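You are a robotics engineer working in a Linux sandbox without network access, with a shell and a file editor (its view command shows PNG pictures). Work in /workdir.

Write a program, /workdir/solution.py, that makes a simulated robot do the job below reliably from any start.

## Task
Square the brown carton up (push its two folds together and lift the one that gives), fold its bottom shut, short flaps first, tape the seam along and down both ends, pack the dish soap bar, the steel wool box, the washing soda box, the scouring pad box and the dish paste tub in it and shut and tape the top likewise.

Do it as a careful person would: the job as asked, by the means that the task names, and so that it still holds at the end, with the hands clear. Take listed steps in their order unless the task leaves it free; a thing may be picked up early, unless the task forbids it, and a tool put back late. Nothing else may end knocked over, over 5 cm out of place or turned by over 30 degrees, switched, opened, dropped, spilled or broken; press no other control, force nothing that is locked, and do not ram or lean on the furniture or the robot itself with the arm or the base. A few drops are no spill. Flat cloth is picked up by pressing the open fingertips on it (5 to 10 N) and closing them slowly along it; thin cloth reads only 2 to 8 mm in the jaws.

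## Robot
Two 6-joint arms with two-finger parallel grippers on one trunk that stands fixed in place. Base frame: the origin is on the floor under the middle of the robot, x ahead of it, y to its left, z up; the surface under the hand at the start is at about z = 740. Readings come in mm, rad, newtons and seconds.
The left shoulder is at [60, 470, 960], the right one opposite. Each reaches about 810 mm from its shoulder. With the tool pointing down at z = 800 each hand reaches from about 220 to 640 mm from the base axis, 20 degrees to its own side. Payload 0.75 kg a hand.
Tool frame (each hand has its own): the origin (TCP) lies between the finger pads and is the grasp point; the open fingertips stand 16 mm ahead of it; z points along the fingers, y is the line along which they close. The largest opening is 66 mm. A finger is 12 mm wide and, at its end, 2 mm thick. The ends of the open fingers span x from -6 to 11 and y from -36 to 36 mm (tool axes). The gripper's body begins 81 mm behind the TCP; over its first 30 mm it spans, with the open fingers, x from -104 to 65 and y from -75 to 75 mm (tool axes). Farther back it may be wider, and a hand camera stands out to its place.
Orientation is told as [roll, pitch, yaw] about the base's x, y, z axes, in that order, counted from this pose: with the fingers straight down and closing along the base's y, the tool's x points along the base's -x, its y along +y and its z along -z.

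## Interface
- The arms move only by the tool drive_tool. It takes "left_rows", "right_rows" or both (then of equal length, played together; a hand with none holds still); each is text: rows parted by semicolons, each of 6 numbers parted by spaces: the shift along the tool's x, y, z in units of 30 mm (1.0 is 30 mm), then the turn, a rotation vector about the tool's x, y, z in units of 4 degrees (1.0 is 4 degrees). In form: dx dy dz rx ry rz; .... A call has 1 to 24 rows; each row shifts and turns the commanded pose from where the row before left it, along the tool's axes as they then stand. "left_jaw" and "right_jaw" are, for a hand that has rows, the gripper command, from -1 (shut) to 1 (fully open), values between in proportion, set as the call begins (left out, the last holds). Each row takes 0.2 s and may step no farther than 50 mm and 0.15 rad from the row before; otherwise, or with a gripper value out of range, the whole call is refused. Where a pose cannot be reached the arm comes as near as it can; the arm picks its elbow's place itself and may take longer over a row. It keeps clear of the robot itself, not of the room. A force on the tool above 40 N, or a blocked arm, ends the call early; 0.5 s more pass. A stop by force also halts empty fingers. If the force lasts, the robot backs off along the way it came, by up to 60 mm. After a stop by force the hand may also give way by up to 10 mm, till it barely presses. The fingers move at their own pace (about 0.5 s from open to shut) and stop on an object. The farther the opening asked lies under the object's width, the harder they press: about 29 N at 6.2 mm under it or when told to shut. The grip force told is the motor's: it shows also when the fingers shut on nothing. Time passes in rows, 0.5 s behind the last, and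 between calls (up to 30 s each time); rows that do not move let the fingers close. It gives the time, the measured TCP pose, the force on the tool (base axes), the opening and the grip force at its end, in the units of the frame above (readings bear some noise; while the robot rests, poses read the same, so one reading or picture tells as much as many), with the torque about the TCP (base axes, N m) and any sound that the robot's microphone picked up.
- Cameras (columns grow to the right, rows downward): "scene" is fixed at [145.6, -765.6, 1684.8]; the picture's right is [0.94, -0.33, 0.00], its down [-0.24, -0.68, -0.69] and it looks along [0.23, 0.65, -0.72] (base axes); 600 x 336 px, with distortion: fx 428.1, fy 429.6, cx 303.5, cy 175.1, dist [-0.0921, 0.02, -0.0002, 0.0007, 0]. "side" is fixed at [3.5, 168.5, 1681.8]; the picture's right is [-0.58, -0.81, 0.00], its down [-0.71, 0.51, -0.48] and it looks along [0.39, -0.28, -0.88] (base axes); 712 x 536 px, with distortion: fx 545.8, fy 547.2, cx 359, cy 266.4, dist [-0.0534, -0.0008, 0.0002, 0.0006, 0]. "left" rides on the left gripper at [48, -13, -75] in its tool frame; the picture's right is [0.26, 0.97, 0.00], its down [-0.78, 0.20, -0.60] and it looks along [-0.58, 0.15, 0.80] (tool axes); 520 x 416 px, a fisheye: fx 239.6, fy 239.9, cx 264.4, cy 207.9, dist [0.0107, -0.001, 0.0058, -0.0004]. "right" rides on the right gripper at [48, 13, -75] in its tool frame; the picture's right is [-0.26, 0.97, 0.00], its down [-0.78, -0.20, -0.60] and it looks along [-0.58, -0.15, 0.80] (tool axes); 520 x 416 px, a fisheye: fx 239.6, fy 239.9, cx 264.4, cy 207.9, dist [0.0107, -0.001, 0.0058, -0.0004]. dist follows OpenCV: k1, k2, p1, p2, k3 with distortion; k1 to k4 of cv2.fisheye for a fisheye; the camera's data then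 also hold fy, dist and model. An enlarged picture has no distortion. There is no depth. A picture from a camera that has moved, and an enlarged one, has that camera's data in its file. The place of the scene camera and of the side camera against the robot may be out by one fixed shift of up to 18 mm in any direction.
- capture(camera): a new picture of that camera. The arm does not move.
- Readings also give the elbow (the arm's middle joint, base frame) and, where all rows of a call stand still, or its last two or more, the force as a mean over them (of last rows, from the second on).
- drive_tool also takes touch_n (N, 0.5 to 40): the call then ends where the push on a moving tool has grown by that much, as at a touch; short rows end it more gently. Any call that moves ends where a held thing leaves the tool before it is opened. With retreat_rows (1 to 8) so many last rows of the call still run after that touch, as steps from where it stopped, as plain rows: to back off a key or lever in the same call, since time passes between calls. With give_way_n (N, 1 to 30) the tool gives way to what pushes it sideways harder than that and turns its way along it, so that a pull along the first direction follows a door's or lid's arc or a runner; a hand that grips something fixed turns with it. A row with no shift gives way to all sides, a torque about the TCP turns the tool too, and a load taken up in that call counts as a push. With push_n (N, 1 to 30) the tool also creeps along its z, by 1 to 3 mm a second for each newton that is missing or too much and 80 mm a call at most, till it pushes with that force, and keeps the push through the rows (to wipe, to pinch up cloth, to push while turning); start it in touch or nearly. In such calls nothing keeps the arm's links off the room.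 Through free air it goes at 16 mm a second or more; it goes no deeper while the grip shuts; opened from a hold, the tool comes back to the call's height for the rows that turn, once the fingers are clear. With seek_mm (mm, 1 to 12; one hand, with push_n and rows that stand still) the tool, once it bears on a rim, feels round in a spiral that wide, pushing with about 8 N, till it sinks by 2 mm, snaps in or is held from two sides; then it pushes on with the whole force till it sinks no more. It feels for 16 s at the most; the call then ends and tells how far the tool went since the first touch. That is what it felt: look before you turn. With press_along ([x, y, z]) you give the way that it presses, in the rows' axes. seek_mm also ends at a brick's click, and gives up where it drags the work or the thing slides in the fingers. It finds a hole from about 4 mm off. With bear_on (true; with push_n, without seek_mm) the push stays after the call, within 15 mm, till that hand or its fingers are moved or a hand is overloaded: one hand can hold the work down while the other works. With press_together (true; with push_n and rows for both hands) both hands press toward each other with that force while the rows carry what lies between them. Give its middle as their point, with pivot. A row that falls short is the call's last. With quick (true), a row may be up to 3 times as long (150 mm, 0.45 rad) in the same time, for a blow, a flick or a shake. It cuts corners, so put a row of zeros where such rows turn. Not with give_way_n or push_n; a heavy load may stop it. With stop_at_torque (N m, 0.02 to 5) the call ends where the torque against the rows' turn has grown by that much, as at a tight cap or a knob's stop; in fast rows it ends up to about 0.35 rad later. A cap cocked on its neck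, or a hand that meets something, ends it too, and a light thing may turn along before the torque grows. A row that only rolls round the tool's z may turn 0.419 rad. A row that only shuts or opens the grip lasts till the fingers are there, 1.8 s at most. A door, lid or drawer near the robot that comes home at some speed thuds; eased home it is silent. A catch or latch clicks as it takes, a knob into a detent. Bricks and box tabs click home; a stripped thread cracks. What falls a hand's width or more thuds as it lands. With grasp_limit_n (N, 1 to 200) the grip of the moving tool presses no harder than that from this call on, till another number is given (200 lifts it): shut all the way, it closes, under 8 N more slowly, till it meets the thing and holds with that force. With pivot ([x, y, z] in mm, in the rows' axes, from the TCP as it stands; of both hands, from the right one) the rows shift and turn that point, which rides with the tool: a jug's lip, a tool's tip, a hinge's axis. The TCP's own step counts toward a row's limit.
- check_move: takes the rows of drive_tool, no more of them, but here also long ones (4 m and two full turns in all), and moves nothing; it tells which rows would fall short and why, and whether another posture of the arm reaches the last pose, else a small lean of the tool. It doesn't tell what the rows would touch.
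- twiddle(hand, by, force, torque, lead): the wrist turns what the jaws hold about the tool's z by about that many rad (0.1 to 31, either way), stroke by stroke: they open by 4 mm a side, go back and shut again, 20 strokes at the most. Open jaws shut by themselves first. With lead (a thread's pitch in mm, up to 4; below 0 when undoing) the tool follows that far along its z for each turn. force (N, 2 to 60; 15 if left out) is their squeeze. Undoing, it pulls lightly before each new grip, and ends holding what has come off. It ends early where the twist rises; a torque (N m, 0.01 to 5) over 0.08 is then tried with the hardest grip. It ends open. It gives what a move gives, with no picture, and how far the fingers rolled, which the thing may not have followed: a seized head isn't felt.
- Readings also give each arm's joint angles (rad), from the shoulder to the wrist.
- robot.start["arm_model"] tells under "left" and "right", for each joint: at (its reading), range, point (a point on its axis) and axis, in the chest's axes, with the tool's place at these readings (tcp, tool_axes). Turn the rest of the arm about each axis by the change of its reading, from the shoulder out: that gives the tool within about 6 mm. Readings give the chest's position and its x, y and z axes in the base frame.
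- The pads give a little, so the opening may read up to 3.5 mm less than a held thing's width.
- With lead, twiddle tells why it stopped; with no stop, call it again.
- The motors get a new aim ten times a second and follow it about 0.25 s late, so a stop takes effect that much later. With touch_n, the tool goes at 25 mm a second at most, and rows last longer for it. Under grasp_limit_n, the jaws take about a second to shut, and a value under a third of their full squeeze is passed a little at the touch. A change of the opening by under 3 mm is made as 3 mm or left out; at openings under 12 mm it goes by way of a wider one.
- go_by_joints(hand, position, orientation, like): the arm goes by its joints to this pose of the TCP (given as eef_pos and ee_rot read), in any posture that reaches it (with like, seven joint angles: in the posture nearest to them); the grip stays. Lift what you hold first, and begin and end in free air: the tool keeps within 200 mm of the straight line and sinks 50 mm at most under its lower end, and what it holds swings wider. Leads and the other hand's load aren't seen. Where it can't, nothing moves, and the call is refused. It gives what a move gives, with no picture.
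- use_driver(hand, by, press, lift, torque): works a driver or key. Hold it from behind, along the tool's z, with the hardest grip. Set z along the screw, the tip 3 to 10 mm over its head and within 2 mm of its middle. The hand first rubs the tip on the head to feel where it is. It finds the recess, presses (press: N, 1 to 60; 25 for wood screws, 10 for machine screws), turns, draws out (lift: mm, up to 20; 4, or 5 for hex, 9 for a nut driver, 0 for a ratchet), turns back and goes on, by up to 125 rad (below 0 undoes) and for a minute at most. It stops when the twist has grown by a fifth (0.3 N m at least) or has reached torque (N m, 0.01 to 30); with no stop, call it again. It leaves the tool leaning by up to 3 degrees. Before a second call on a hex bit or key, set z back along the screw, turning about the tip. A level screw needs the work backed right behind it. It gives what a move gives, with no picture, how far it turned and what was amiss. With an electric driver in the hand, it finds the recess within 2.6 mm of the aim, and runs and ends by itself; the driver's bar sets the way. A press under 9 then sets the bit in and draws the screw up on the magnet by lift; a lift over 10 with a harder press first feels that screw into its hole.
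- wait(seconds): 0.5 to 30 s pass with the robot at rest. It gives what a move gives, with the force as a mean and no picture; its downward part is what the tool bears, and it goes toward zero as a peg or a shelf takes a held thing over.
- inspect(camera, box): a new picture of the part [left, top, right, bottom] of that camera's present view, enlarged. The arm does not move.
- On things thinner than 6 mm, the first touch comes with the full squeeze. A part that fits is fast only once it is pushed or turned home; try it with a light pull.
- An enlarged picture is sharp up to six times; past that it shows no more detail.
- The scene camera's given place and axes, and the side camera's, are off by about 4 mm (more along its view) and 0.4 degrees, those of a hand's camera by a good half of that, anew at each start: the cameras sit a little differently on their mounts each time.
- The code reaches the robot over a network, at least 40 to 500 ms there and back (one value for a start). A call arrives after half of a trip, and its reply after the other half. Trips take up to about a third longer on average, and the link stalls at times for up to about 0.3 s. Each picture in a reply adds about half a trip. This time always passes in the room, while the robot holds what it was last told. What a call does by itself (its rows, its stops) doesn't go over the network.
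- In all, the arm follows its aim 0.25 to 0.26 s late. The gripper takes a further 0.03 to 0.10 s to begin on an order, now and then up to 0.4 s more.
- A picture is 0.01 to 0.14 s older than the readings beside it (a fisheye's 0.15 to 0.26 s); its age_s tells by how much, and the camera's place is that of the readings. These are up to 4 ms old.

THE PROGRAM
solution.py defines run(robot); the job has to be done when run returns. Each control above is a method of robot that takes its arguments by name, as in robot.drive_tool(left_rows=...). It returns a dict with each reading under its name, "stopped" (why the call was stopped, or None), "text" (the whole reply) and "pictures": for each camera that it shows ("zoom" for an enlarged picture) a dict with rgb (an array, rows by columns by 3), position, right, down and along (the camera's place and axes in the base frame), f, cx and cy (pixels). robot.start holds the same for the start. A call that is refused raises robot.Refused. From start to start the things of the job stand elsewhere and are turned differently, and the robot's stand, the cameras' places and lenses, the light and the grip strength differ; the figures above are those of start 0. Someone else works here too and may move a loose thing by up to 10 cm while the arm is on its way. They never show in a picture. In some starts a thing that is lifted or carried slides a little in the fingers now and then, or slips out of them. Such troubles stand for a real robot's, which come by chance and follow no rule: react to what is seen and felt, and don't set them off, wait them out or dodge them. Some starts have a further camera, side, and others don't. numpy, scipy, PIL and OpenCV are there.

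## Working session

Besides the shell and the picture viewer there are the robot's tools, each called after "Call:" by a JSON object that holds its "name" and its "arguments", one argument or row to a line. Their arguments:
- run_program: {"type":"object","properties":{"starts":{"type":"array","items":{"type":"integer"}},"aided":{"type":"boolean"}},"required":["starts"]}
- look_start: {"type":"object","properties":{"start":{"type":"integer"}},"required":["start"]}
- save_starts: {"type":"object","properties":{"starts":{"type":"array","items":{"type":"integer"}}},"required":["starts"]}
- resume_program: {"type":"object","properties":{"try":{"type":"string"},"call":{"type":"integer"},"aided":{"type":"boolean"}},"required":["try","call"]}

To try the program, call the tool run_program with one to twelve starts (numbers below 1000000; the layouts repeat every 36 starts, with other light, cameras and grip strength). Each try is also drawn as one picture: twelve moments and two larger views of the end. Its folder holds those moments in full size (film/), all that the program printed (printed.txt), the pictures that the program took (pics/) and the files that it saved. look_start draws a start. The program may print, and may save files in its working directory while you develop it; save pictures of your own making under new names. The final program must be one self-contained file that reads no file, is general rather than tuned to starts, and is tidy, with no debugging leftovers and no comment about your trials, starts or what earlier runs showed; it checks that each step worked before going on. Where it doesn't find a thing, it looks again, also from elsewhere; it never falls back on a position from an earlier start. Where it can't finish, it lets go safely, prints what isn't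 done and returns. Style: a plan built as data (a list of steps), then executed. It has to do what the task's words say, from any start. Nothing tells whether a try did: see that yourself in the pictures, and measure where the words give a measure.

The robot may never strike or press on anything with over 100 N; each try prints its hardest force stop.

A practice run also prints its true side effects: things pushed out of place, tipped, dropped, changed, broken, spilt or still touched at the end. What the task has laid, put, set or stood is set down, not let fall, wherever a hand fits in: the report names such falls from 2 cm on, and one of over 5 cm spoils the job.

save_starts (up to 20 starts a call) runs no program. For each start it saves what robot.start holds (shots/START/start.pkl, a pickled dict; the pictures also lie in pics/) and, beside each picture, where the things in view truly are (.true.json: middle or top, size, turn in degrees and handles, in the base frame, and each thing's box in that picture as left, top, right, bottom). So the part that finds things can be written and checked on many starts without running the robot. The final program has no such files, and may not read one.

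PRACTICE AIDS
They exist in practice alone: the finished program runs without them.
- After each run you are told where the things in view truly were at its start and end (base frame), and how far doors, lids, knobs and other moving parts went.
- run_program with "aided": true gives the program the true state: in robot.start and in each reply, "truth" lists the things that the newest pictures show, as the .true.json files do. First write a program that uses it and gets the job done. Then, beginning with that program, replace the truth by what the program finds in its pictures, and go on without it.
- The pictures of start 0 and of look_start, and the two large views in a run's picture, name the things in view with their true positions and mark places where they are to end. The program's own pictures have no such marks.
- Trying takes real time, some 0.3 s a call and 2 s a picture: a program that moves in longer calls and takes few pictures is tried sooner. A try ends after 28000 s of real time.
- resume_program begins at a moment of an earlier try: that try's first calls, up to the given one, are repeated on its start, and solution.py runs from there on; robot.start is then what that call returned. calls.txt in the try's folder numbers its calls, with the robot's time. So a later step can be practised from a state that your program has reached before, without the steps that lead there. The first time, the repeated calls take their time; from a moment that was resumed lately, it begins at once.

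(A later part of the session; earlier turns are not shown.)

```bash
cd /workdir && cat src/o_pack.py src/z_plan.py
```

```text
# ---------------------------------------------------------------- the goods
# The hand fits into the carton only near its middle, leaning back, with its fingers closing along the seam.

CARRY_HEIGHT = 962


def grip_point(good):
    """How far beyond the middle of a good, and how far below its top, the fingers take it."""
    return (0, 13) if good.is_round else (good.size[0] / 2 - 14, 9)


def taking(good, spot, azimuth, lift=0):
    ahead, down = grip_point(good)
    return way(at_height(spot.centre, TABLE + good.size[2] - down + lift) + ahead * heading(azimuth),
               pointing(azimuth, 70 if good.is_round else 58))


def in_box(box, s, t, z, dip, lean=0):
    return way(box.at(s, -t, z), turn(box.across, -lean) @ pointing(box.yaw - 90, dip))


def outward(job, spot):
    return spot.centre - at_height(job.rig.arms["right"].shoulder, 0)


def above(job, good, spot, azimuth):
    """A waypoint over a good's place, clear of all that lies on the table."""
    back = np.interp(np.linalg.norm(outward(job, spot)), [400, 600], [0, 45])
    return shifted(taking(good, spot, azimuth, 110), -back * unit(outward(job, spot)))


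def find_goods(job):
    """Look the goods' side of the table over. Those that are not seen keep their last known places."""
    wanted = [good for good in GOODS if good not in job.packed]
    before, job.goods = job.goods, {}
    job.goods = before | job.eyes.goods(wanted, job.bulk(), (job.hinge or 770) + 115)


def require_good(job, good):
    require(abs(job.rig.opening("right") - good.size[1] + 1.5) < 5, f"the {good.name} is not in the fingers")


def can_take(job, good, spot, azimuth, stretch):
    return all(job.rig.arms["right"].reaches(taking(good, spot, azimuth, lift), stretch + lift / 2) for lift in range(0, 90, 15))


def approach(job, good, spot):
    """The way that the fingers are to point, nearly along the good, and how much nearer it first has to come."""
    out = outward(job, spot)
    along = bearing(out) + (0 if good.is_round else wrap(spot.yaw - bearing(out) - 10, 180) + 10)
    return next(((along + turned, short) for short in range(0, 160, 5) for turned in (0, 6, -6, 12, -12, 18, -18)
                 if can_take(job, good, Spot(spot.centre - short * unit(out), 0), along + turned, 570)), (along, 0))


def pick(job, good):
    """Take one of the goods off the table, drawing it nearer first if need be."""
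    rig, deeper = job.rig, 0
    for _ in range(6):
        spot = good in job.goods and job.eyes.good(good, job.goods[good], job.bulk(but=good))
        if not spot:
            find_goods(job)
            continue
        job.goods[good], out = spot, outward(job, spot)
        azimuth, short = approach(job, good, spot)
        if short:
            slide = -(short + 15) * unit(out)
            drag(rig, "right", at_height(spot.centre, TABLE + good.size[2] + 2), slide, 4)
            job.goods[good] = Spot(spot.centre + slide, spot.yaw)
            continue
        depth = deeper + np.interp(np.linalg.norm(out), [350, 550], [5, 0])
        rig.go("right", above(job, good, spot, azimuth), jaw=66)
        rig.go("right", taking(good, spot, azimuth, 25), step=15)
        rig.settle("right")
        rig.go("right", taking(good, spot, azimuth, -depth), step=8)
        rig.settle("right")
        rig.grip("right", 0)
        job.note("taken", at=spot.at(0, 0, 800))
        try:
            require_good(job, good)
            rig.go("right", taking(good, spot, azimuth, 45), above(job, good, spot, azimuth), step=15)
            require_good(job, good)
        except Trouble:
            rig.grip("right", 66)
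            rig.go("right", taking(good, spot, azimuth, 45), above(job, good, spot, azimuth), step=15)
            deeper = min(deeper + 4, 8)
        else:
            job.put_down = lambda: set_down(job, good, spot, azimuth, depth)
            return depth
    raise Trouble(f"the {good.name} was not found or does not stay in the fingers")


def set_down(job, good, spot, azimuth, depth):
    rig = job.rig
    rig.go("right", above(job, good, spot, azimuth), taking(good, spot, azimuth, 45), step=20, spin=6)
    rig.settle("right")
    rig.go("right", taking(good, spot, azimuth, 10), taking(good, spot, azimuth, -depth - 2), step=9, hold=1)
    job.note("set down", at=spot.at(0, 0, 800))
    rig.grip("right", 66)
    job.goods[good], job.put_down = Spot(spot.centre, azimuth), None
    rig.go("right", taking(good, spot, azimuth, 45), above(job, good, spot, azimuth), step=20)


def work_area(job):
    """The room that the carton, the hands at its folds and the handle of the gun will need on the table."""
    ready = ready_place(job)
    guns = (job.gun, Spot(job.gun.centre, ready.yaw), job.gun.toward(ready, 0.5), ready)
    return (solids([drum(TABLE * Z, 145, 1)], job.station(0))
            + solids([block(TABLE * Z, vec(360, 250, 1)), block(TABLE * Z, vec(410, 100, 1))], job.flat_place())
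            + [gun.place(block(vec(-130, HANDLE_SIDE, TABLE), vec(170, 84, 1))) for gun in guns])


def free_place(job, good, area):
    """The nearest place outside the area where the table is bare and the fingers have room round the good, if any."""
    others = [solid for other, spot in job.goods.items() if other is not good for solid in solids(other.shape(), spot)]
    room, outside = (3 * cv2.distanceTransform(np.pad(free, 1).astype(np.uint8), cv2.DIST_L2, 5)[1:-1, 1:-1]
                     for free in (job.eyes.bare & ~covered(others, MAP), ~covered(area, MAP)))
    room = np.minimum(room, outside + 10)
    for needed in (46, 40):
        for place in sorted(MAP[::2, ::2][room[::2, ::2] > needed], key=lambda p: np.linalg.norm(p - job.goods[good].centre)):
            out = outward(job, Spot(place, 0))
            for turned in (0, -20, 20, -40, 40) if np.linalg.norm(out) > 320 else ():
                spot = Spot(place, bearing(out) + turned)
                ends = np.round((spot.place(np.outer([-16, 16], X)) - MAP[0, 0])[:, :2] / 3).astype(int)
                if (good.is_round or room[tuple(ends.T)].min() > needed) and can_take(job, good, spot, spot.yaw, 558):
                    return spot


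def clear_work_area(job):
    """Set aside the goods that lie where the work is to be done."""
    find_goods(job)
    area = work_area(job)
    for good in sorted(job.goods, key=lambda good: -job.goods[good].centre[0]):
        points = between(corners_of(solids(good.shape(), job.goods[good])), *edge_points(good.shape(), 12))
        spot = covered(area, points).any() and free_place(job, good, area)
        if spot:
            depth = pick(job, good)
            set_down(job, good, spot, spot.yaw, depth)
    job.rig.park()


def place_for_packing(job):
    """Turn the carton so that the right hand reaches into it over a long wall."""
    bring_box(job, job.station(180, 310))


def pack(job, good, s, t, z, dip):
    """Set one of the goods down in the carton, the fingertips at s along the seam, t beyond it and the height z."""
    rig = job.rig
    if good in job.packed:
        return
    pick(job, good)
    job.see_box(job.box, job.flaps, hands=["left"])
    require(job.box.near(job.station(180, 310), 35, 15), "the carton has been moved")
    box, lean, entry = job.box, 0.42 * s, max(68, dip + 2)
    outside = in_box(box, s / 4, -130, CARRY_HEIGHT, dip)
    descent = [in_box(box, s / 4, t - 30, CARRY_HEIGHT, dip), in_box(box, 0.7 * s, t - 22, 925, dip + 2, lean),
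               in_box(box, 0.8 * s, t - 6, 885, entry - 2, lean), in_box(box, 0.85 * s, t - 3, 850, entry, lean),
               in_box(box, 0.95 * s, t, z + 15, dip + 1, lean)]
    rig.go("right", outside, step=22, spin=6)
    require_good(job, good)
    rig.go("right", descent[0], step=22, spin=6)
    job.packed.append(good)
    job.put_down = None
    del job.goods[good]
    rig.go("right", *descent[1:3], step=15, spin=4)
    rig.settle("right")
    rig.go("right", *descent[3:], in_box(box, s, t, z, dip, lean), step=8, spin=3, hold=1)
    job.note("down")
    rig.grip("right", min(66, good.size[1] + 14))
    job.note("let go")
    rig.go("right", *descent[:2:-1], step=12)
    rig.go("right", *descent[2::-1], outside)


def place_for_closing(job):
    job.see_box(job.box, job.flaps)
    bring_box(job, job.station(90, 375))


# ---------------------------------------------------------------- the plan

TRIES = 3


class Step:
    """A step of the plan. If it fails, work is taken up again so many steps back; without a needed one the job ends."""

    def __init__(self, label, action, *arguments, back=0, needed=True):
        self.label, self.action, self.arguments, self.back, self.needed = label, action, arguments, back, needed


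def taping(face):
    return [
        Step(f"lay the tape gun ready for the {face}", make_gun_ready),
        Step(f"fold the long {face} flaps", fold_long_flaps),
        Step(f"take the tape gun for the {face}", take_gun, back=2),
        Step(f"tape the {face}", tape_seam, back=3),
        Step(f"lay the tape gun down after the {face}", lay_gun_down),
        Step(f"see the {face} taped without gaps", check_tape, back=5, needed=False),
    ]


PLAN = [
    Step("find the carton and the tape gun", survey),
    Step("draw the tape gun nearer", draw_gun_nearer),
    Step("clear the work area", clear_work_area),
    Step("square the carton up", square_up),
    Step("stand it bottom up", stand_bottom_up, back=1),
    Step("fold the short bottom flaps", fold_short_flaps),
    *taping("bottom"),
    Step("turn the carton over", turn_over),
    Step("place it for packing", place_for_packing),
    Step("pack the dish soap bar at the left end", pack, SOAP, 50, 42, 783, 60, back=1),
    Step("pack the scouring pad box at the right end", pack, PADS, -50, 42, 786, 60, back=2),
    Step("pack the washing soda box between them", pack, SODA, 0, 48, 780, 59, back=3),
    Step("pack the steel wool box on the scouring pads", pack, WOOL, -54, 44, 825, 65, back=4),
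    Step("pack the dish paste tub on the washing soda", pack, TUB, -2, 29, 807, 72, back=5),
    Step("place the carton for closing", place_for_closing),
    Step("fold the short top flaps", fold_short_flaps_on_goods),
    *taping("top"),
    Step("put the tape gun back", put_gun_back),
]


def let_go(job):
    """Put down what is carried, draw the hands back from the work and park them."""
    rig = job.rig
    for hand in HANDS:
        for _ in range(2):
            with suppress(Trouble, rig.robot.Refused):
                if hand == "right" and job.put_down:
                    job.put_down()
        with suppress(Trouble, rig.robot.Refused):
            p, R = rig.pose(hand)
            clear = (job.hinge or TABLE + 40) + 120
            if p[2] < clear:
                rig.go(hand, (p, R, NO_PUSH), jaw=rig.opening(hand) + 24, hold=2)
                rig.go(hand, (p - 40 * R[:, 2] + 10 * Z, R, NO_PUSH), (at_height(p - 70 * R[:, 2], clear), R, NO_PUSH), step=15)
        with suppress(Trouble, rig.robot.Refused):
            rig.park(hand)
    job.held = job.put_down = None


def carry_out(job, plan):
    """Work through the plan, looking again and going back after a setback. Gives the steps that are not done."""
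    index, setbacks, undone, shaken = 0, [], [], False
    while index < len(plan):
        step = plan[index]
        try:
            if shaken:
                job.see_box_again()
            step.action(job, *step.arguments)
            index, shaken = index + 1, False
        except Exception as trouble:
            print(f"Could not {step.label}: {trouble}")
            let_go(job)
            setbacks.append(step)
            shaken = True
            if setbacks.count(step) < TRIES:
                index -= step.back
            elif step.needed:
                break
            else:
                undone.append(step)
                index += 1
    return undone + plan[index:]


def run(robot):
    undone = carry_out(Job(robot), PLAN)
    print("Not done: " + "; ".join(step.label for step in undone) if undone else "The carton is packed and taped.")
```

```bash
cd /workdir && cat src/c_rig.py src/m_job.py
```

```text
def wrench(R, point, force):
    """Force and moment at the TCP when a point of the tool exerts the force."""
    return np.r_[force, np.cross(R @ point, force) / 1000]


def way(place, R, force=(0, 0, 0), point=TIP):
    """A waypoint that brings a point of the tool to the place, where it exerts the force."""
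    return place - R @ point, R, wrench(R, point, force)


def shifted(waypoint, shift):
    return waypoint[0] + shift, waypoint[1], waypoint[2]


def looking(hand, target, azimuth, dip, distance, roll=0):
    """A waypoint at which the hand's camera sees the target past the open fingers."""
    toward = pointing(azimuth, dip)
    return way(target - distance * toward[:, 2], toward @ about_z(np.radians(roll)) @ about_y(np.radians(12)),
               point=vec(48, -13 * SIDES[hand], -75))


PARKED = {hand: looking(hand, vec(410, 30, 790), -70 * side, 46, 480) for hand, side in SIDES.items()}


class Rig:
    """Both arms, driven through waypoints in true coordinates."""

    def __init__(self, robot):
        self.robot, self.now = robot, robot.start
        self.arms = {hand: Arm(hand, robot.start) for hand in HANDS}
        self.sounds = ""
        for hand in HANDS:
            self.take_over(hand)

    def call(self, name, **arguments):
        reply = getattr(self.robot, name)(**arguments)
        if "left_eef_pos" in reply:
            self.now = reply
        self.sounds += " ".join(line for line in reply["text"].split("\n") if "heard" in line)
        return reply

    def reading(self, hand):
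        roll, pitch, yaw = self.now[hand + "_ee_rot"]
        R = about_z(yaw) @ about_y(pitch) @ rot_exp(X * roll) @ HAND_DOWN
        return vec(*self.now[hand + "_eef_pos"]), R

    def angles(self, hand):
        arm = self.arms[hand]
        return arm.inverse(*self.reading(hand), arm.signs * np.delete(self.now[hand + "_joint angles"], 2))

    def pose(self, hand):
        return self.arms[hand].true_pose(self.angles(hand))

    def tip(self, hand, point=TIP):
        p, R = self.pose(hand)
        return p + R @ point

    def force(self, hand):
        return vec(*self.now[hand + "_force"])

    def opening(self, hand):
        return self.now[hand + "_grip_width"]

    def aim(self, hand):
        arm = self.arms[hand]
        return (*arm.true_pose(arm.aim_q), arm.push)

    def aimed_tip(self, hand):
        p, R, _ = self.aim(hand)
        return p + R @ TIP

    def lag(self, hand):
        """How far the fingertips stand from where they were sent."""
        return self.tip(hand) - self.aimed_tip(hand)

    def take_over(self, hand):
        """Go on from the measured pose, which is what the robot is holding."""
        arm = self.arms[hand]
        arm.told, arm.aim_q = self.reading(hand), self.angles(hand)
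        arm.way, arm.push = np.zeros(6), NO_PUSH

    def leg(self, hand, start, q, goal):
        """The way between two waypoints, as a function of the share done: straight, or by the joints in a wide turn."""
        arm = self.arms[hand]
        spin = rot_log(start[1].T @ goal[1])
        change = arm.true_angles(*goal[:2]) - q

        def at(share):
            p, R = start[0] + (goal[0] - start[0]) * share, start[1] @ rot_exp(spin * share)
            if np.linalg.norm(spin) > 0.7 and 0 < share < 1:
                swung, R = arm.true_pose(q + change * share)
                p = at_height(swung, max(swung[2], p[2]))
            return p, R, start[2] + (goal[2] - start[2]) * share
        return at

    def move(self, left=(), right=(), step=30, spin=7, hold=0, jaws=None, **options):
        """Run the hands through their waypoints together. A stop on the way is a trouble."""
        routes = {hand: route for hand, route in zip(HANDS, (left, right)) if len(route)}
        rows = {hand: [(self.aim(hand), self.arms[hand].aim_q, self.arms[hand].way)] for hand in routes}
        for index in range(max(map(len, routes.values()))):
            count, legs = 1, {}
            for hand, route in routes.items():
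                goal, (start, q, _) = route[min(index, len(route) - 1)], rows[hand][-1]
                legs[hand] = self.leg(hand, start, q, goal)
                marks = [legs[hand](share) for share in np.linspace(0, 1, 7)]
                for a, b in zip(marks, marks[1:]):
                    needs = (np.linalg.norm(b[0] - a[0]) / step, np.degrees(np.linalg.norm(rot_log(a[1].T @ b[1]))) / spin,
                             np.linalg.norm(b[2][:3] - a[2][:3]) / 4)
                    count = max(count, int(np.ceil(6 * max(needs) - 1e-6)))
            for hand in routes:
                for k in range(1, count + 1):
                    waypoint, (_, before, trend) = legs[hand](k / count), rows[hand][-1]
                    q = self.arms[hand].true_angles(*waypoint[:2], before)
                    rows[hand].append((waypoint, q, np.clip(trend + (q - before) / 0.005, -1, 1)))
        self.play({hand: found[1:] + found[-1:] * hold for hand, found in rows.items()}, jaws or {}, options)

    def play(self, rows, jaws, options):
        total = len(next(iter(rows.values())))
        for part in np.array_split(np.arange(total), -(-total // 24)):
            arguments = dict(options)
            for hand in rows:
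                arm, words = self.arms[hand], []
                for index in part:
                    (_, _, arm.push), arm.aim_q, arm.way = rows[hand][index]
                    (p, R), (goal_p, goal_R) = arm.told, arm.command(arm.aim_q, arm.way, arm.push)
                    shift, spin = capped(R.T @ (goal_p - p), 49), capped(rot_log(R.T @ goal_R), 0.148)
                    words.append(" ".join(f"{x:.5f}" for x in np.r_[shift / 30, np.degrees(spin) / 4]))
                    arm.told = p + R @ shift, R @ rot_exp(spin)
                arguments[hand + "_rows"] = ";".join(words)
                if hand in jaws:
                    arguments[hand + "_jaw"] = float(np.clip(jaws[hand] / 33 - 1, -1, 1))
            reply = self.call("drive_tool", **arguments)
            if reply["stopped"] or "out of reach" in reply["text"]:
                self.regain(rows, reply)
                return require(not reply["stopped"], f"a move was stopped: {reply['stopped']}")

    def regain(self, hands, reply):
        """After a call that ended early, make the robot hold a pose that is known."""
        if "now the measured one" in reply["text"]:
            holding = {hand: [self.aim(hand)] for hand in HANDS if hand not in hands and self.arms[hand].push.any()}
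            for hand in HANDS:
                self.take_over(hand)
            if holding:
                self.move(**holding, step=10)
            return
        for hand in hands:
            self.take_over(hand)
            with suppress(self.robot.Refused):
                self.call("go_by_joints", hand=hand, position=list(self.now[hand + "_eef_pos"]),
                          orientation=list(self.now[hand + "_ee_rot"]), like=list(self.now[hand + "_joint angles"]))

    def go(self, hand, *route, jaw=None, **options):
        self.move(**{hand: route}, jaws=None if jaw is None else {hand: jaw}, **options)

    def park(self, *hands):
        """Open the hands and bring them to where they are out of the way and see the work."""
        away = [hand for hand in hands or HANDS if np.linalg.norm(self.aim(hand)[0] - PARKED[hand][0]) > 1]
        if away:
            self.move(**{hand: [PARKED[hand]] for hand in away}, jaws=dict.fromkeys(away, 66), step=40, spin=8, hold=2)

    def both(self, *stages, **options):
        """Run both hands through stages, each a function from a hand's side (1 left, -1 right) to its waypoint."""
        self.move(**{hand: [stage(side) for stage in stages] for hand, side in SIDES.items()}, **options)

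    def shift(self, hand, by, **options):
        self.go(hand, shifted(self.aim(hand), by), **options)

    def grip(self, hand, width, **options):
        self.go(hand, self.aim(hand), jaw=width, hold=2, **options)

    def settle(self, *hands, within=1.5):
        """Work off what friction and sag have left of the way, in free air."""
        for _ in range(3):
            rows = {}
            for hand in hands:
                arm = self.arms[hand]
                if np.linalg.norm(self.pose(hand)[0] - self.aim(hand)[0]) > within:
                    error = arm.aim_q - self.angles(hand)
                    large = abs(error) > 0.0015
                    arm.trim = np.clip(arm.trim + error * large * np.where(error * arm.way > 0, 1, 0.5), -0.04, 0.04)
                    rows[hand] = [(self.aim(hand), arm.aim_q, np.where(large, np.sign(error), arm.way))] * 2
            if not rows:
                return
            self.play(rows, {}, {})

    def wait(self, seconds):
        self.call("wait", seconds=seconds)


# ---------------------------------------------------------------- the carton
# The carton is a Spot headed along its seam, toward its left end; its across points to the near side.

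PLUS_EDGE, MINUS_EDGE = vec(9, 0, 16), vec(-3, 0, 16)  # the two corners of a fingertip
HOLD_DOWN = 12                                         # N; a fingertip that presses much harder digs into the board
TAPING_YAW = 137                                       # at this heading the right arm can follow the whole seam


class Job:
    """What is known about the table as the work goes on."""

    def __init__(self, robot):
        self.rig = Rig(robot)
        self.eyes = Eyes(self.rig)
        self.box = self.hinge = self.gun = self.gun_home = None
        self.fold, self.flaps, self.goods, self.packed = 0, UPRIGHT, {}, []
        self.held = None                               # how the gun sits in the right hand
        self.put_down = None                           # how to be rid of what the right hand carries

    def flat_place(self):
        return Spot(vec(max(408, self.eyes.table_near + 110), self.eyes.table_left - 202), 90)

    def station(self, yaw, x=345):
        """Where the standing carton is worked on: well on the table, and as near the arms as that allows."""
        beyond = max(0, self.eyes.table_near + 70 - x)
        return Spot(vec(x + beyond, 10 - 0.3 * beyond), yaw)

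    def lane(self):
        """The carton's seam, headed the way the tape is laid; its across points to the far side."""
        return Spot(self.box.centre, self.box.yaw - 180)

    def see_box(self, guess, *variants, hands=HANDS):
        self.box, self.flaps = self.eyes.standing(guess, self.hinge, variants, hands)

    def see_box_again(self):
        """Find the carton in whatever state a step that failed has left it."""
        if self.hinge:
            self.see_box(self.box, self.flaps, UPRIGHT, (0, 89, 0, 89), (0, 89, 50, 89), (50, 89, 50, 89), SHUT)
        elif self.box:
            self.box, self.fold = self.eyes.tube(self.box, (2, 20, 40, 65, 90))

    def bulk(self, but=None):
        """The room taken by the carton, the gun and the goods on the table."""
        box = standing_carton(self.hinge, UPRIGHT) if self.hinge else lying_carton(2)
        return (solids(box, self.box) + solids(gun_bulk(), self.gun)
                + [solid for good, spot in self.goods.items() if good is not but for solid in solids(good.shape(), spot)])

    def note(self, tag, **where):
        pass


def survey(job):
    job.box, job.gun = job.eyes.survey()
    job.gun_home = job.gun


def slide_box(job, goal, top, newtons):
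    """Slide the carton to the goal under a fingertip of each hand."""
    rig, start = job.rig, job.box

    def press(share, lift, force=0):
        def stage(side):
            here, ahead = (start.toward(goal, part).at(side * 88, 0, top + lift) for part in (share, share + 0.1))
            drag = 0.35 * capped(ahead - here, 1) * (share > 0)
            out = start.toward(goal, 0.5).at(side * 88, 0, 0) - at_height(rig.arms[HANDS[side < 0]].shoulder, 0)
            near = np.interp(np.linalg.norm(out), [380, 500], [1, 0])
            return way(here, pointing(side * (35 * near - 50), 60 + 22 * near), force * (drag - Z))
        return stage

    rig.both(press(0, 120), press(0, 25), jaws={"left": 0, "right": 0})
    rig.both(press(0, 2), press(0, -2, newtons), step=10, hold=1)
    rig.both(*[press(share, -2, newtons) for share in np.linspace(0.1, 1, 6)], step=10, hold=2)
    short = {hand: at_height(capped(rig.lag(hand), 12), 0) for hand in HANDS}
    rig.move(*[[shifted(rig.aim(hand), -short[hand])] for hand in HANDS], step=5, hold=1)
    rig.both(press(1, 10), press(1, 60), step=20)


def line_up(job):
    """Bring the flat carton to where both hands can get at its folds."""
    goal = job.flat_place()
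    job.box = job.eyes.flat_carton(job.box)
    for _ in range(4):
        if job.box.near(goal, 8, 3):
            return
        slide_box(job, goal, TABLE + 10, 8)
        job.box = job.eyes.flat_carton(goal)
    raise Trouble("the flat carton will not lie straight")


def leaning(flat, degrees):
    return tool_frame(flat.along * sin(degrees) - Z * cos(degrees), flat.across)


def left_fold(angle):
    """The carton is made to slide to the right as it opens, to leave the left hand room."""
    return 171 - 64 * np.clip((angle - 15) / 70, 0, 1)


def at_folds(flat, angle, leans, newtons=0, gap=0, down=0):
    """Waypoints of both hands, a corner of the fingertips at either fold, with the short walls at that angle."""
    foot = flat.at(left_fold(angle), 0, TABLE + BOARD)
    corner = foot - (200 + 142 * cos(angle)) * flat.along + 142 * sin(angle) * Z
    bite, inward = np.interp(angle, [12, 45, 90], [1, 8, 5]) - gap, unit(foot - corner)
    left, right = np.interp(angle, [35, 75], [leans[0], 42]), np.interp(angle, [35, 90], [leans[1], 35])
    return (way(at_height(foot - bite * flat.along, TABLE + 12 * sin(left) - 2), leaning(flat, -left),
                -newtons * flat.along - (3 + newtons / 7) * Z, PLUS_EDGE),
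            way(corner + bite * inward - down * Z, leaning(flat, right), newtons * inward, MINUS_EDGE))


def raise_walls(job, flat, leans, newtons):
    """Push the two folds together and lift the right one till the walls stand square."""
    rig, first = job.rig, job.fold if job.fold > 10 else -1

    def follow(angles, step):
        rig.move(*zip(*[at_folds(flat, angle, leans, np.interp(angle, [15, 45], [newtons, 2]), 0, np.interp(angle, [70, 88], [0, 18]))
                        for angle in angles]), step=step)

    def span():
        return np.linalg.norm(rig.tip("left", PLUS_EDGE) - rig.tip("right", MINUS_EDGE))

    def diagonal(angle):
        return np.hypot(200 + 140 * cos(angle), 140 * sin(angle))

    outside, proof = at_folds(flat, first, leans, gap=10 if first < 0 else 20), max(33, first + 15)
    rig.move(*[[shifted(waypoint, 160 * Z), shifted(waypoint, 45 * Z)] for waypoint in outside], jaws={"left": 50, "right": 50})
    rig.settle(*HANDS)
    rig.move(*zip(outside), step=10, hold=1)
    try:
        rig.move(*zip(at_folds(flat, first, leans)), step=4)
        follow([first] * 2, 4)
        expected = min(span() - diagonal(first), 0) + diagonal(proof)
        job.note("squeezed")
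        follow([*np.arange(first, 14, 0.6), *np.linspace(max(14, first), proof, 7)], 8)
        require(-9 < span() - expected < 6, "the fold did not give")
    except Trouble:
        job.note("no proof")
        rig.move(*zip(at_folds(flat, max(8, first), leans, gap=-4), at_folds(flat, max(8, first), leans, gap=14)), step=8)
        raise
    follow(np.linspace(proof, 88, 10), 8)
    rig.go("right", at_folds(flat, 90, leans, 0, 0, 30)[1], step=8)
    require(rig.lag("right")[2] > 15, "the walls did not come up")


def bend_creases(rig, flat):
    """While the right hand holds the carton square, the left takes over and bends it past square, so that it stays."""
    def on_top(angle, down):
        return way(flat.at(-47 - 140 * cos(angle), 0, TABLE + 7 + 140 * sin(angle) - down), leaning(flat, -28), point=MINUS_EDGE)

    foot, corner = (*rig.aim("left")[:2], NO_PUSH), at_folds(flat, 94, (42, 35))[1]
    rig.go("left", shifted(foot, 40 * flat.along + 15 * Z), shifted(foot, 150 * flat.along + 100 * Z), step=15)
    rig.go("left", way(flat.at(240, 0, 960), leaning(flat, -28)), on_top(96, -60), on_top(96, -10))
    rig.go("left", on_top(96, 22), step=8)
    rig.go("right", shifted(corner, -12 * Z), shifted(corner, 25 * Z - 15 * flat.along), step=8)
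    rig.go("right", shifted(corner, 110 * Z - 160 * flat.along))
    rig.go("left", *[on_top(*stage) for stage in ((100, 22), (110, 20), (116, 18), (124, 14), (132, 11), (138, 10))], step=6)
    rig.wait(12)
    rig.go("left", *[on_top(*stage) for stage in ((130, 4), (120, 2), (110, 0), (100, -4), (94, -10), (100, -30))], step=8)
    rig.go("left", on_top(120, -110))


def square_up(job):
    rig = job.rig
    for leans, newtons in (((16, 30), 20), ((16, 34), 19), ((14, 27), 22), ((19, 32), 17), ((15, 30), 15)):
        if job.fold > 80:
            break
        if job.fold > 10:
            flat = Spot(job.box.at(101 + 70 * cos(job.fold) - left_fold(job.fold), 0, 0), job.box.yaw)
        else:
            line_up(job)
            flat = job.box
        try:
            raise_walls(job, flat, leans, newtons)
            job.note("up")
            bend_creases(rig, flat)
        except Trouble:
            rig.move(*[[way(rig.tip(hand) + 25 * side * flat.along + 70 * Z, rig.aim(hand)[1])] for hand, side in SIDES.items()], step=12)
            job.box, job.fold = job.eyes.tube(flat, (2, 20, 40, 65, 90))
        else:
            job.box, job.fold = job.eyes.tube(flat, (90, 65, 40, 2))
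    require(job.fold > 80, "the walls do not stay square")


def stand_bottom_up(job):
    """Pinch the upper bottom flap of the lying tube, and swing it up till the tube stands."""
    rig, start, goal = job.rig, job.box, job.station(90)
    aside = np.clip(60 - start.centre[1], -40, 20)

    def pinching(share, lift=0, back=0):
        spot, rolled = start.toward(goal, share), 90 * share
        swung = turn(spot.along, rolled)
        middle = spot.at(0, 0, TABLE + HALF_WIDTH * cos(rolled) + HALF_HEIGHT * sin(rolled) + lift)
        dip = 20 * (1 - share)
        R = swung @ tool_frame(heading(spot.yaw - 118) * cos(dip) - Z * sin(dip), Z)
        return way(middle + swung @ (aside * spot.along + 96 * spot.across + 71.75 * Z) - back * R[:, 2], R)

    rig.go("left", shifted(pinching(0, 0, 50), 110 * Z), pinching(0, 0, 45), jaw=36)
    rig.settle("left")
    rig.go("left", pinching(0), step=10)
    rig.settle("left")
    rig.grip("left", 0)
    job.note("pinched")
    rig.go("left", pinching(0, 18), *[pinching(share, 18) for share in np.linspace(0.1, 1, 10)], step=14, spin=5)
    rig.go("left", pinching(1, 4), pinching(1, -4), step=6, hold=1)
    rig.grip("left", 36)
    rig.go("left", pinching(1, 50, 15), step=15)
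    job.box, job.flaps = job.eyes.standing(goal, ON_FLAPS, [UPRIGHT], HANDS)
    job.hinge = ON_FLAPS


def on_flap(hinge, out, R, angle, reach, bite=0, newtons=0):
    """A waypoint with the fingertips on the outside of a flap at that angle, that far from its hinge."""
    normal = out * cos(angle) + Z * sin(angle)
    return way(hinge + reach * (Z * cos(angle) - out * sin(angle)) + (3 - bite) * normal, R, -newtons * normal)


def on_short_flap(job, side, angle, bite=0, newtons=0, reach=36, t=0):
    out, lean = side * job.box.along, np.interp(angle, [60, 120], [25, 10])
    return on_flap(job.box.at(side * 101.75, t, job.hinge - BOARD), out,
                   tool_frame(-Z * cos(lean) - out * sin(lean), job.box.along), angle, reach, bite, newtons)


def push_short_flaps_level(job, t=0):
    def pushing(angle, bite=0, newtons=0, reach=36):
        return lambda side: on_short_flap(job, side, angle, bite, newtons, reach, t)

    job.rig.both(pushing(0, -30, reach=110), pushing(0, -15), jaws={"left": 0, "right": 0})
    job.rig.settle(*HANDS)
    job.rig.both(pushing(0), pushing(15, 0, 3), *[pushing(angle, 0, 4) for angle in (30, 45, 60, 75, 90)], step=8, hold=1)


def fold_short_flaps(job):
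    """Push both short flaps well past level, so that they spring back only to level."""
    def pushing(angle, bite=0, newtons=0):
        return lambda side: on_short_flap(job, side, angle, bite, newtons)

    push_short_flaps_level(job)
    job.rig.both(*[pushing(angle, 0, 4) for angle in (105, 120, 135)], pushing(140, 4, 10), step=8, hold=1)
    job.note("over")
    job.rig.wait(12)
    job.rig.both(*[pushing(angle, -4) for angle in (120, 100, 80)], pushing(70, -90), step=12)
    job.see_box(job.box, (0, 89, 0, 89), UPRIGHT)
    require(min(job.flaps[1::2]) > 65, "a short flap still stands")


def fold_short_flaps_on_goods(job):
    """Only the left flap has room to go past level; the right one is held down till the near long flap traps it."""
    rig, box = job.rig, job.box

    def near_flap(angle, bite=0, newtons=0, reach=54):
        return on_flap(box.at(60, 71.75, job.hinge), box.across, pointing(box.yaw - 180, 55), angle, reach, bite, newtons)

    push_short_flaps_level(job, -25)
    rig.go("right", on_short_flap(job, -1, 102, 1, 14, t=-25), step=8, hold=1)
    rig.go("left", *[on_short_flap(job, 1, angle, 0, 4, t=-25) for angle in (105, 120, 135)],
           on_short_flap(job, 1, 142, 3, 8, t=-25), step=8, hold=1)
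    job.note("over")
    rig.wait(12)
    rig.go("left", *[on_short_flap(job, 1, angle, -4, t=-25) for angle in (120, 100, 80)],
           on_short_flap(job, 1, 70, -100, t=-25), step=12)
    rig.go("left", near_flap(0, -30, reach=115), near_flap(0, -18))
    rig.settle("left")
    job.note("behind")
    rig.go("left", near_flap(0), *[near_flap(angle, 0, 6) for angle in (15, 30, 45, 60, 75, 88)], step=8, hold=1)
    job.note("trapped")
    rig.wait(6)
    rig.move([near_flap(60, -8), near_flap(45, -80)],
             [on_short_flap(job, -1, 80, -4, t=-25), on_short_flap(job, -1, 70, -100, t=-25)], step=15)
    job.see_box(box, (0, 88, 50, 88), UPRIGHT)
    require(min(job.flaps[1::2]) > 65, "a short flap still stands")


def take_far_flap(job, goal):
    """The left hand pinches the far long flap and takes the carton to the goal by it."""
    rig, start = job.rig, job.box

    def pinching(share, z):
        spot = start.toward(goal, share)
        return way(spot.at(30, -71.75, job.hinge + z), tool_frame(-0.45 * spot.along - Z, -spot.across))

    rig.go("left", pinching(0, 95), jaw=36)
    rig.settle("left")
    rig.go("left", pinching(0, 40), step=15)
    rig.settle("left")
    rig.grip("left", 0)
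    rig.go("left", *[pinching(share, 41) for share in np.linspace(0.1, 1, 10)], step=14, hold=1)
    rig.settle("left")
    job.box = goal
    job.note("turned")


def let_flap_go(job):
    p, R, _ = job.rig.aim("left")
    job.rig.go("left", (p, R, NO_PUSH), jaw=36, hold=2)
    job.rig.shift("left", -65 * R[:, 2])


def bring_box(job, goal):
    for _ in range(3):
        if job.box.near(goal, 14, 6):
            return
        take_far_flap(job, goal)
        let_flap_go(job)
        job.see_box(goal, job.flaps)
    raise Trouble("the carton does not come to its place")


def on_lid(job, s, t, lift, newtons=0):
    lane = job.lane()
    return way(lane.at(s, t, job.hinge + lift), on_edge(lane.yaw - 72, 45, -1), -newtons * Z)


def hold_lid(job, slant):
    """The left hand, holding both long flaps down, swivels on its fingertip."""
    job.rig.go("left", way(job.rig.aimed_tip("left"), on_edge(job.lane().yaw - slant, 45, -1), -HOLD_DOWN * Z), spin=4, hold=1)


def lid_is_held(job):
    return (abs(job.lane().local(job.rig.tip("left")) - vec(55, -9, job.hinge)) < (30, 18, 11)).all()


def fold_long_flaps(job):
    """Turn the carton for taping and fold its long flaps. The left hand ends up holding both down."""
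    rig, places = job.rig, {"left": -6, "right": -30}

    def pushing(hand, angle, bite=0, newtons=0, reach=54):
        lane, side = job.lane(), SIDES[hand]
        R = on_lid(job, 0, 0, 0)[1] if hand == "left" else pointing(lane.yaw + 90, 45)
        return on_flap(lane.at(places[hand], side * 71.75, job.hinge), side * lane.across, R, angle, reach, bite, newtons)

    def fold(start, *hands):
        rig.move(**{hand: [pushing(hand, 0, -35, reach=110), pushing(hand, start, -15)] for hand in hands}, jaws=dict.fromkeys(hands, 0))
        rig.settle(*hands)
        rig.move(**{hand: [pushing(hand, start), *[pushing(hand, angle, 0, 7) for angle in np.arange(start + 12, 80, 13)],
                           pushing(hand, 90, 0, HOLD_DOWN + 2)] for hand in hands}, step=7, hold=1)
        job.note(hands[0] + " folded")
        require(all(abs(rig.lag(hand)[2]) < 10 for hand in hands), "a long flap does not lie flat under the finger")

    far, _, near, _ = job.flaps
    goal = job.station(TAPING_YAW)
    if far < 25:
        take_far_flap(job, goal)
        rig.go("left", way(rig.aimed_tip("left") - 3 * Z, rig.aim("left")[1], -10 * Z), hold=1)
        fold(max(0, near - 10), "right")
        job.box = Spot(job.box.centre + job.box.across * (rig.lag("left") @ job.box.across), job.box.yaw)
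        let_flap_go(job)
        job.see_box(job.box, (0, 90, 90, 90), hands=["left"])
        fold(0, "left")
    else:
        fold(min(far, near, 70) - 15, *HANDS)
    rig.go("left", on_lid(job, 0, 17, 8), on_lid(job, 45, 12, 9), on_lid(job, 55, -9, 9), on_lid(job, 55, -9, 2, HOLD_DOWN), step=8, hold=1)
    if not job.box.near(goal, 28, 7):
        job.box = goal
        rig.move([on_lid(job, 55, -9, 2, HOLD_DOWN)], [pushing("right", 90, 0, HOLD_DOWN)], step=5, spin=2, hold=1)
    rig.go("right", pushing("right", 90, -14), pushing("right", 60, -90), step=15)
    hold_lid(job, 45)
    job.note("held")
    job.see_box(job.box, SHUT, (50, 89, 50, 89), hands=["right"])
    require(min(job.flaps[::2]) > 72 and lid_is_held(job), "the long flaps are not held down")


def slide_shut_box(job, goal):
    for _ in range(4):
        if job.box.near(goal, 15, 5):
            return
        slide_box(job, goal, job.hinge + BOARD, 7)
        job.see_box(goal, SHUT)
    raise Trouble("the carton does not come to its place")


def turn_over(job):
    """Squeeze the end walls between the fingertips, lift the carton and roll it half a turn."""
    rig, goal = job.rig, job.station(90, 370)
    slide_shut_box(job, goal)
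    start = job.box

    def squeezing(share, lift, gap=-2, newtons=10):
        spot = start.toward(goal, share)

        def stage(side):
            R = on_edge(spot.yaw, 30)
            if side > 0:
                R = pointing(spot.yaw - 180, 0) @ about_z(np.radians(90 + 180 * share))
            return way(spot.at(side * (HALF_LENGTH + gap), 0, 828 + lift), R, -side * newtons * spot.along)
        return stage

    def carry(*stages, **options):
        rig.both(*stages, **options)
        job.note("carried")
        require((rig.tip("left") - rig.tip("right")) @ start.along > 2 * HALF_LENGTH - 20, "the carton is not between the hands")

    rig.both(squeezing(0, 130, 40, 0), squeezing(0, 0, 15, 0), jaws={"left": 50, "right": 0})
    rig.settle(*HANDS)
    carry(squeezing(0, 0, 2, 0), squeezing(0, 0), step=5, hold=1)
    carry(squeezing(0, 40), step=10)
    carry(*[squeezing(share, 40) for share in np.linspace(0.1, 1, 10)], hold=3)
    rig.both(squeezing(1, 8), squeezing(1, -2), step=6, hold=1)
    job.hinge, job.box, job.flaps = ON_BOTTOM, goal, UPRIGHT
    rig.both(squeezing(1, 0, 10, 0), squeezing(1, 20, 40, 0), squeezing(1, 150, 60, 0), step=20)
    job.see_box(goal, UPRIGHT)
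```

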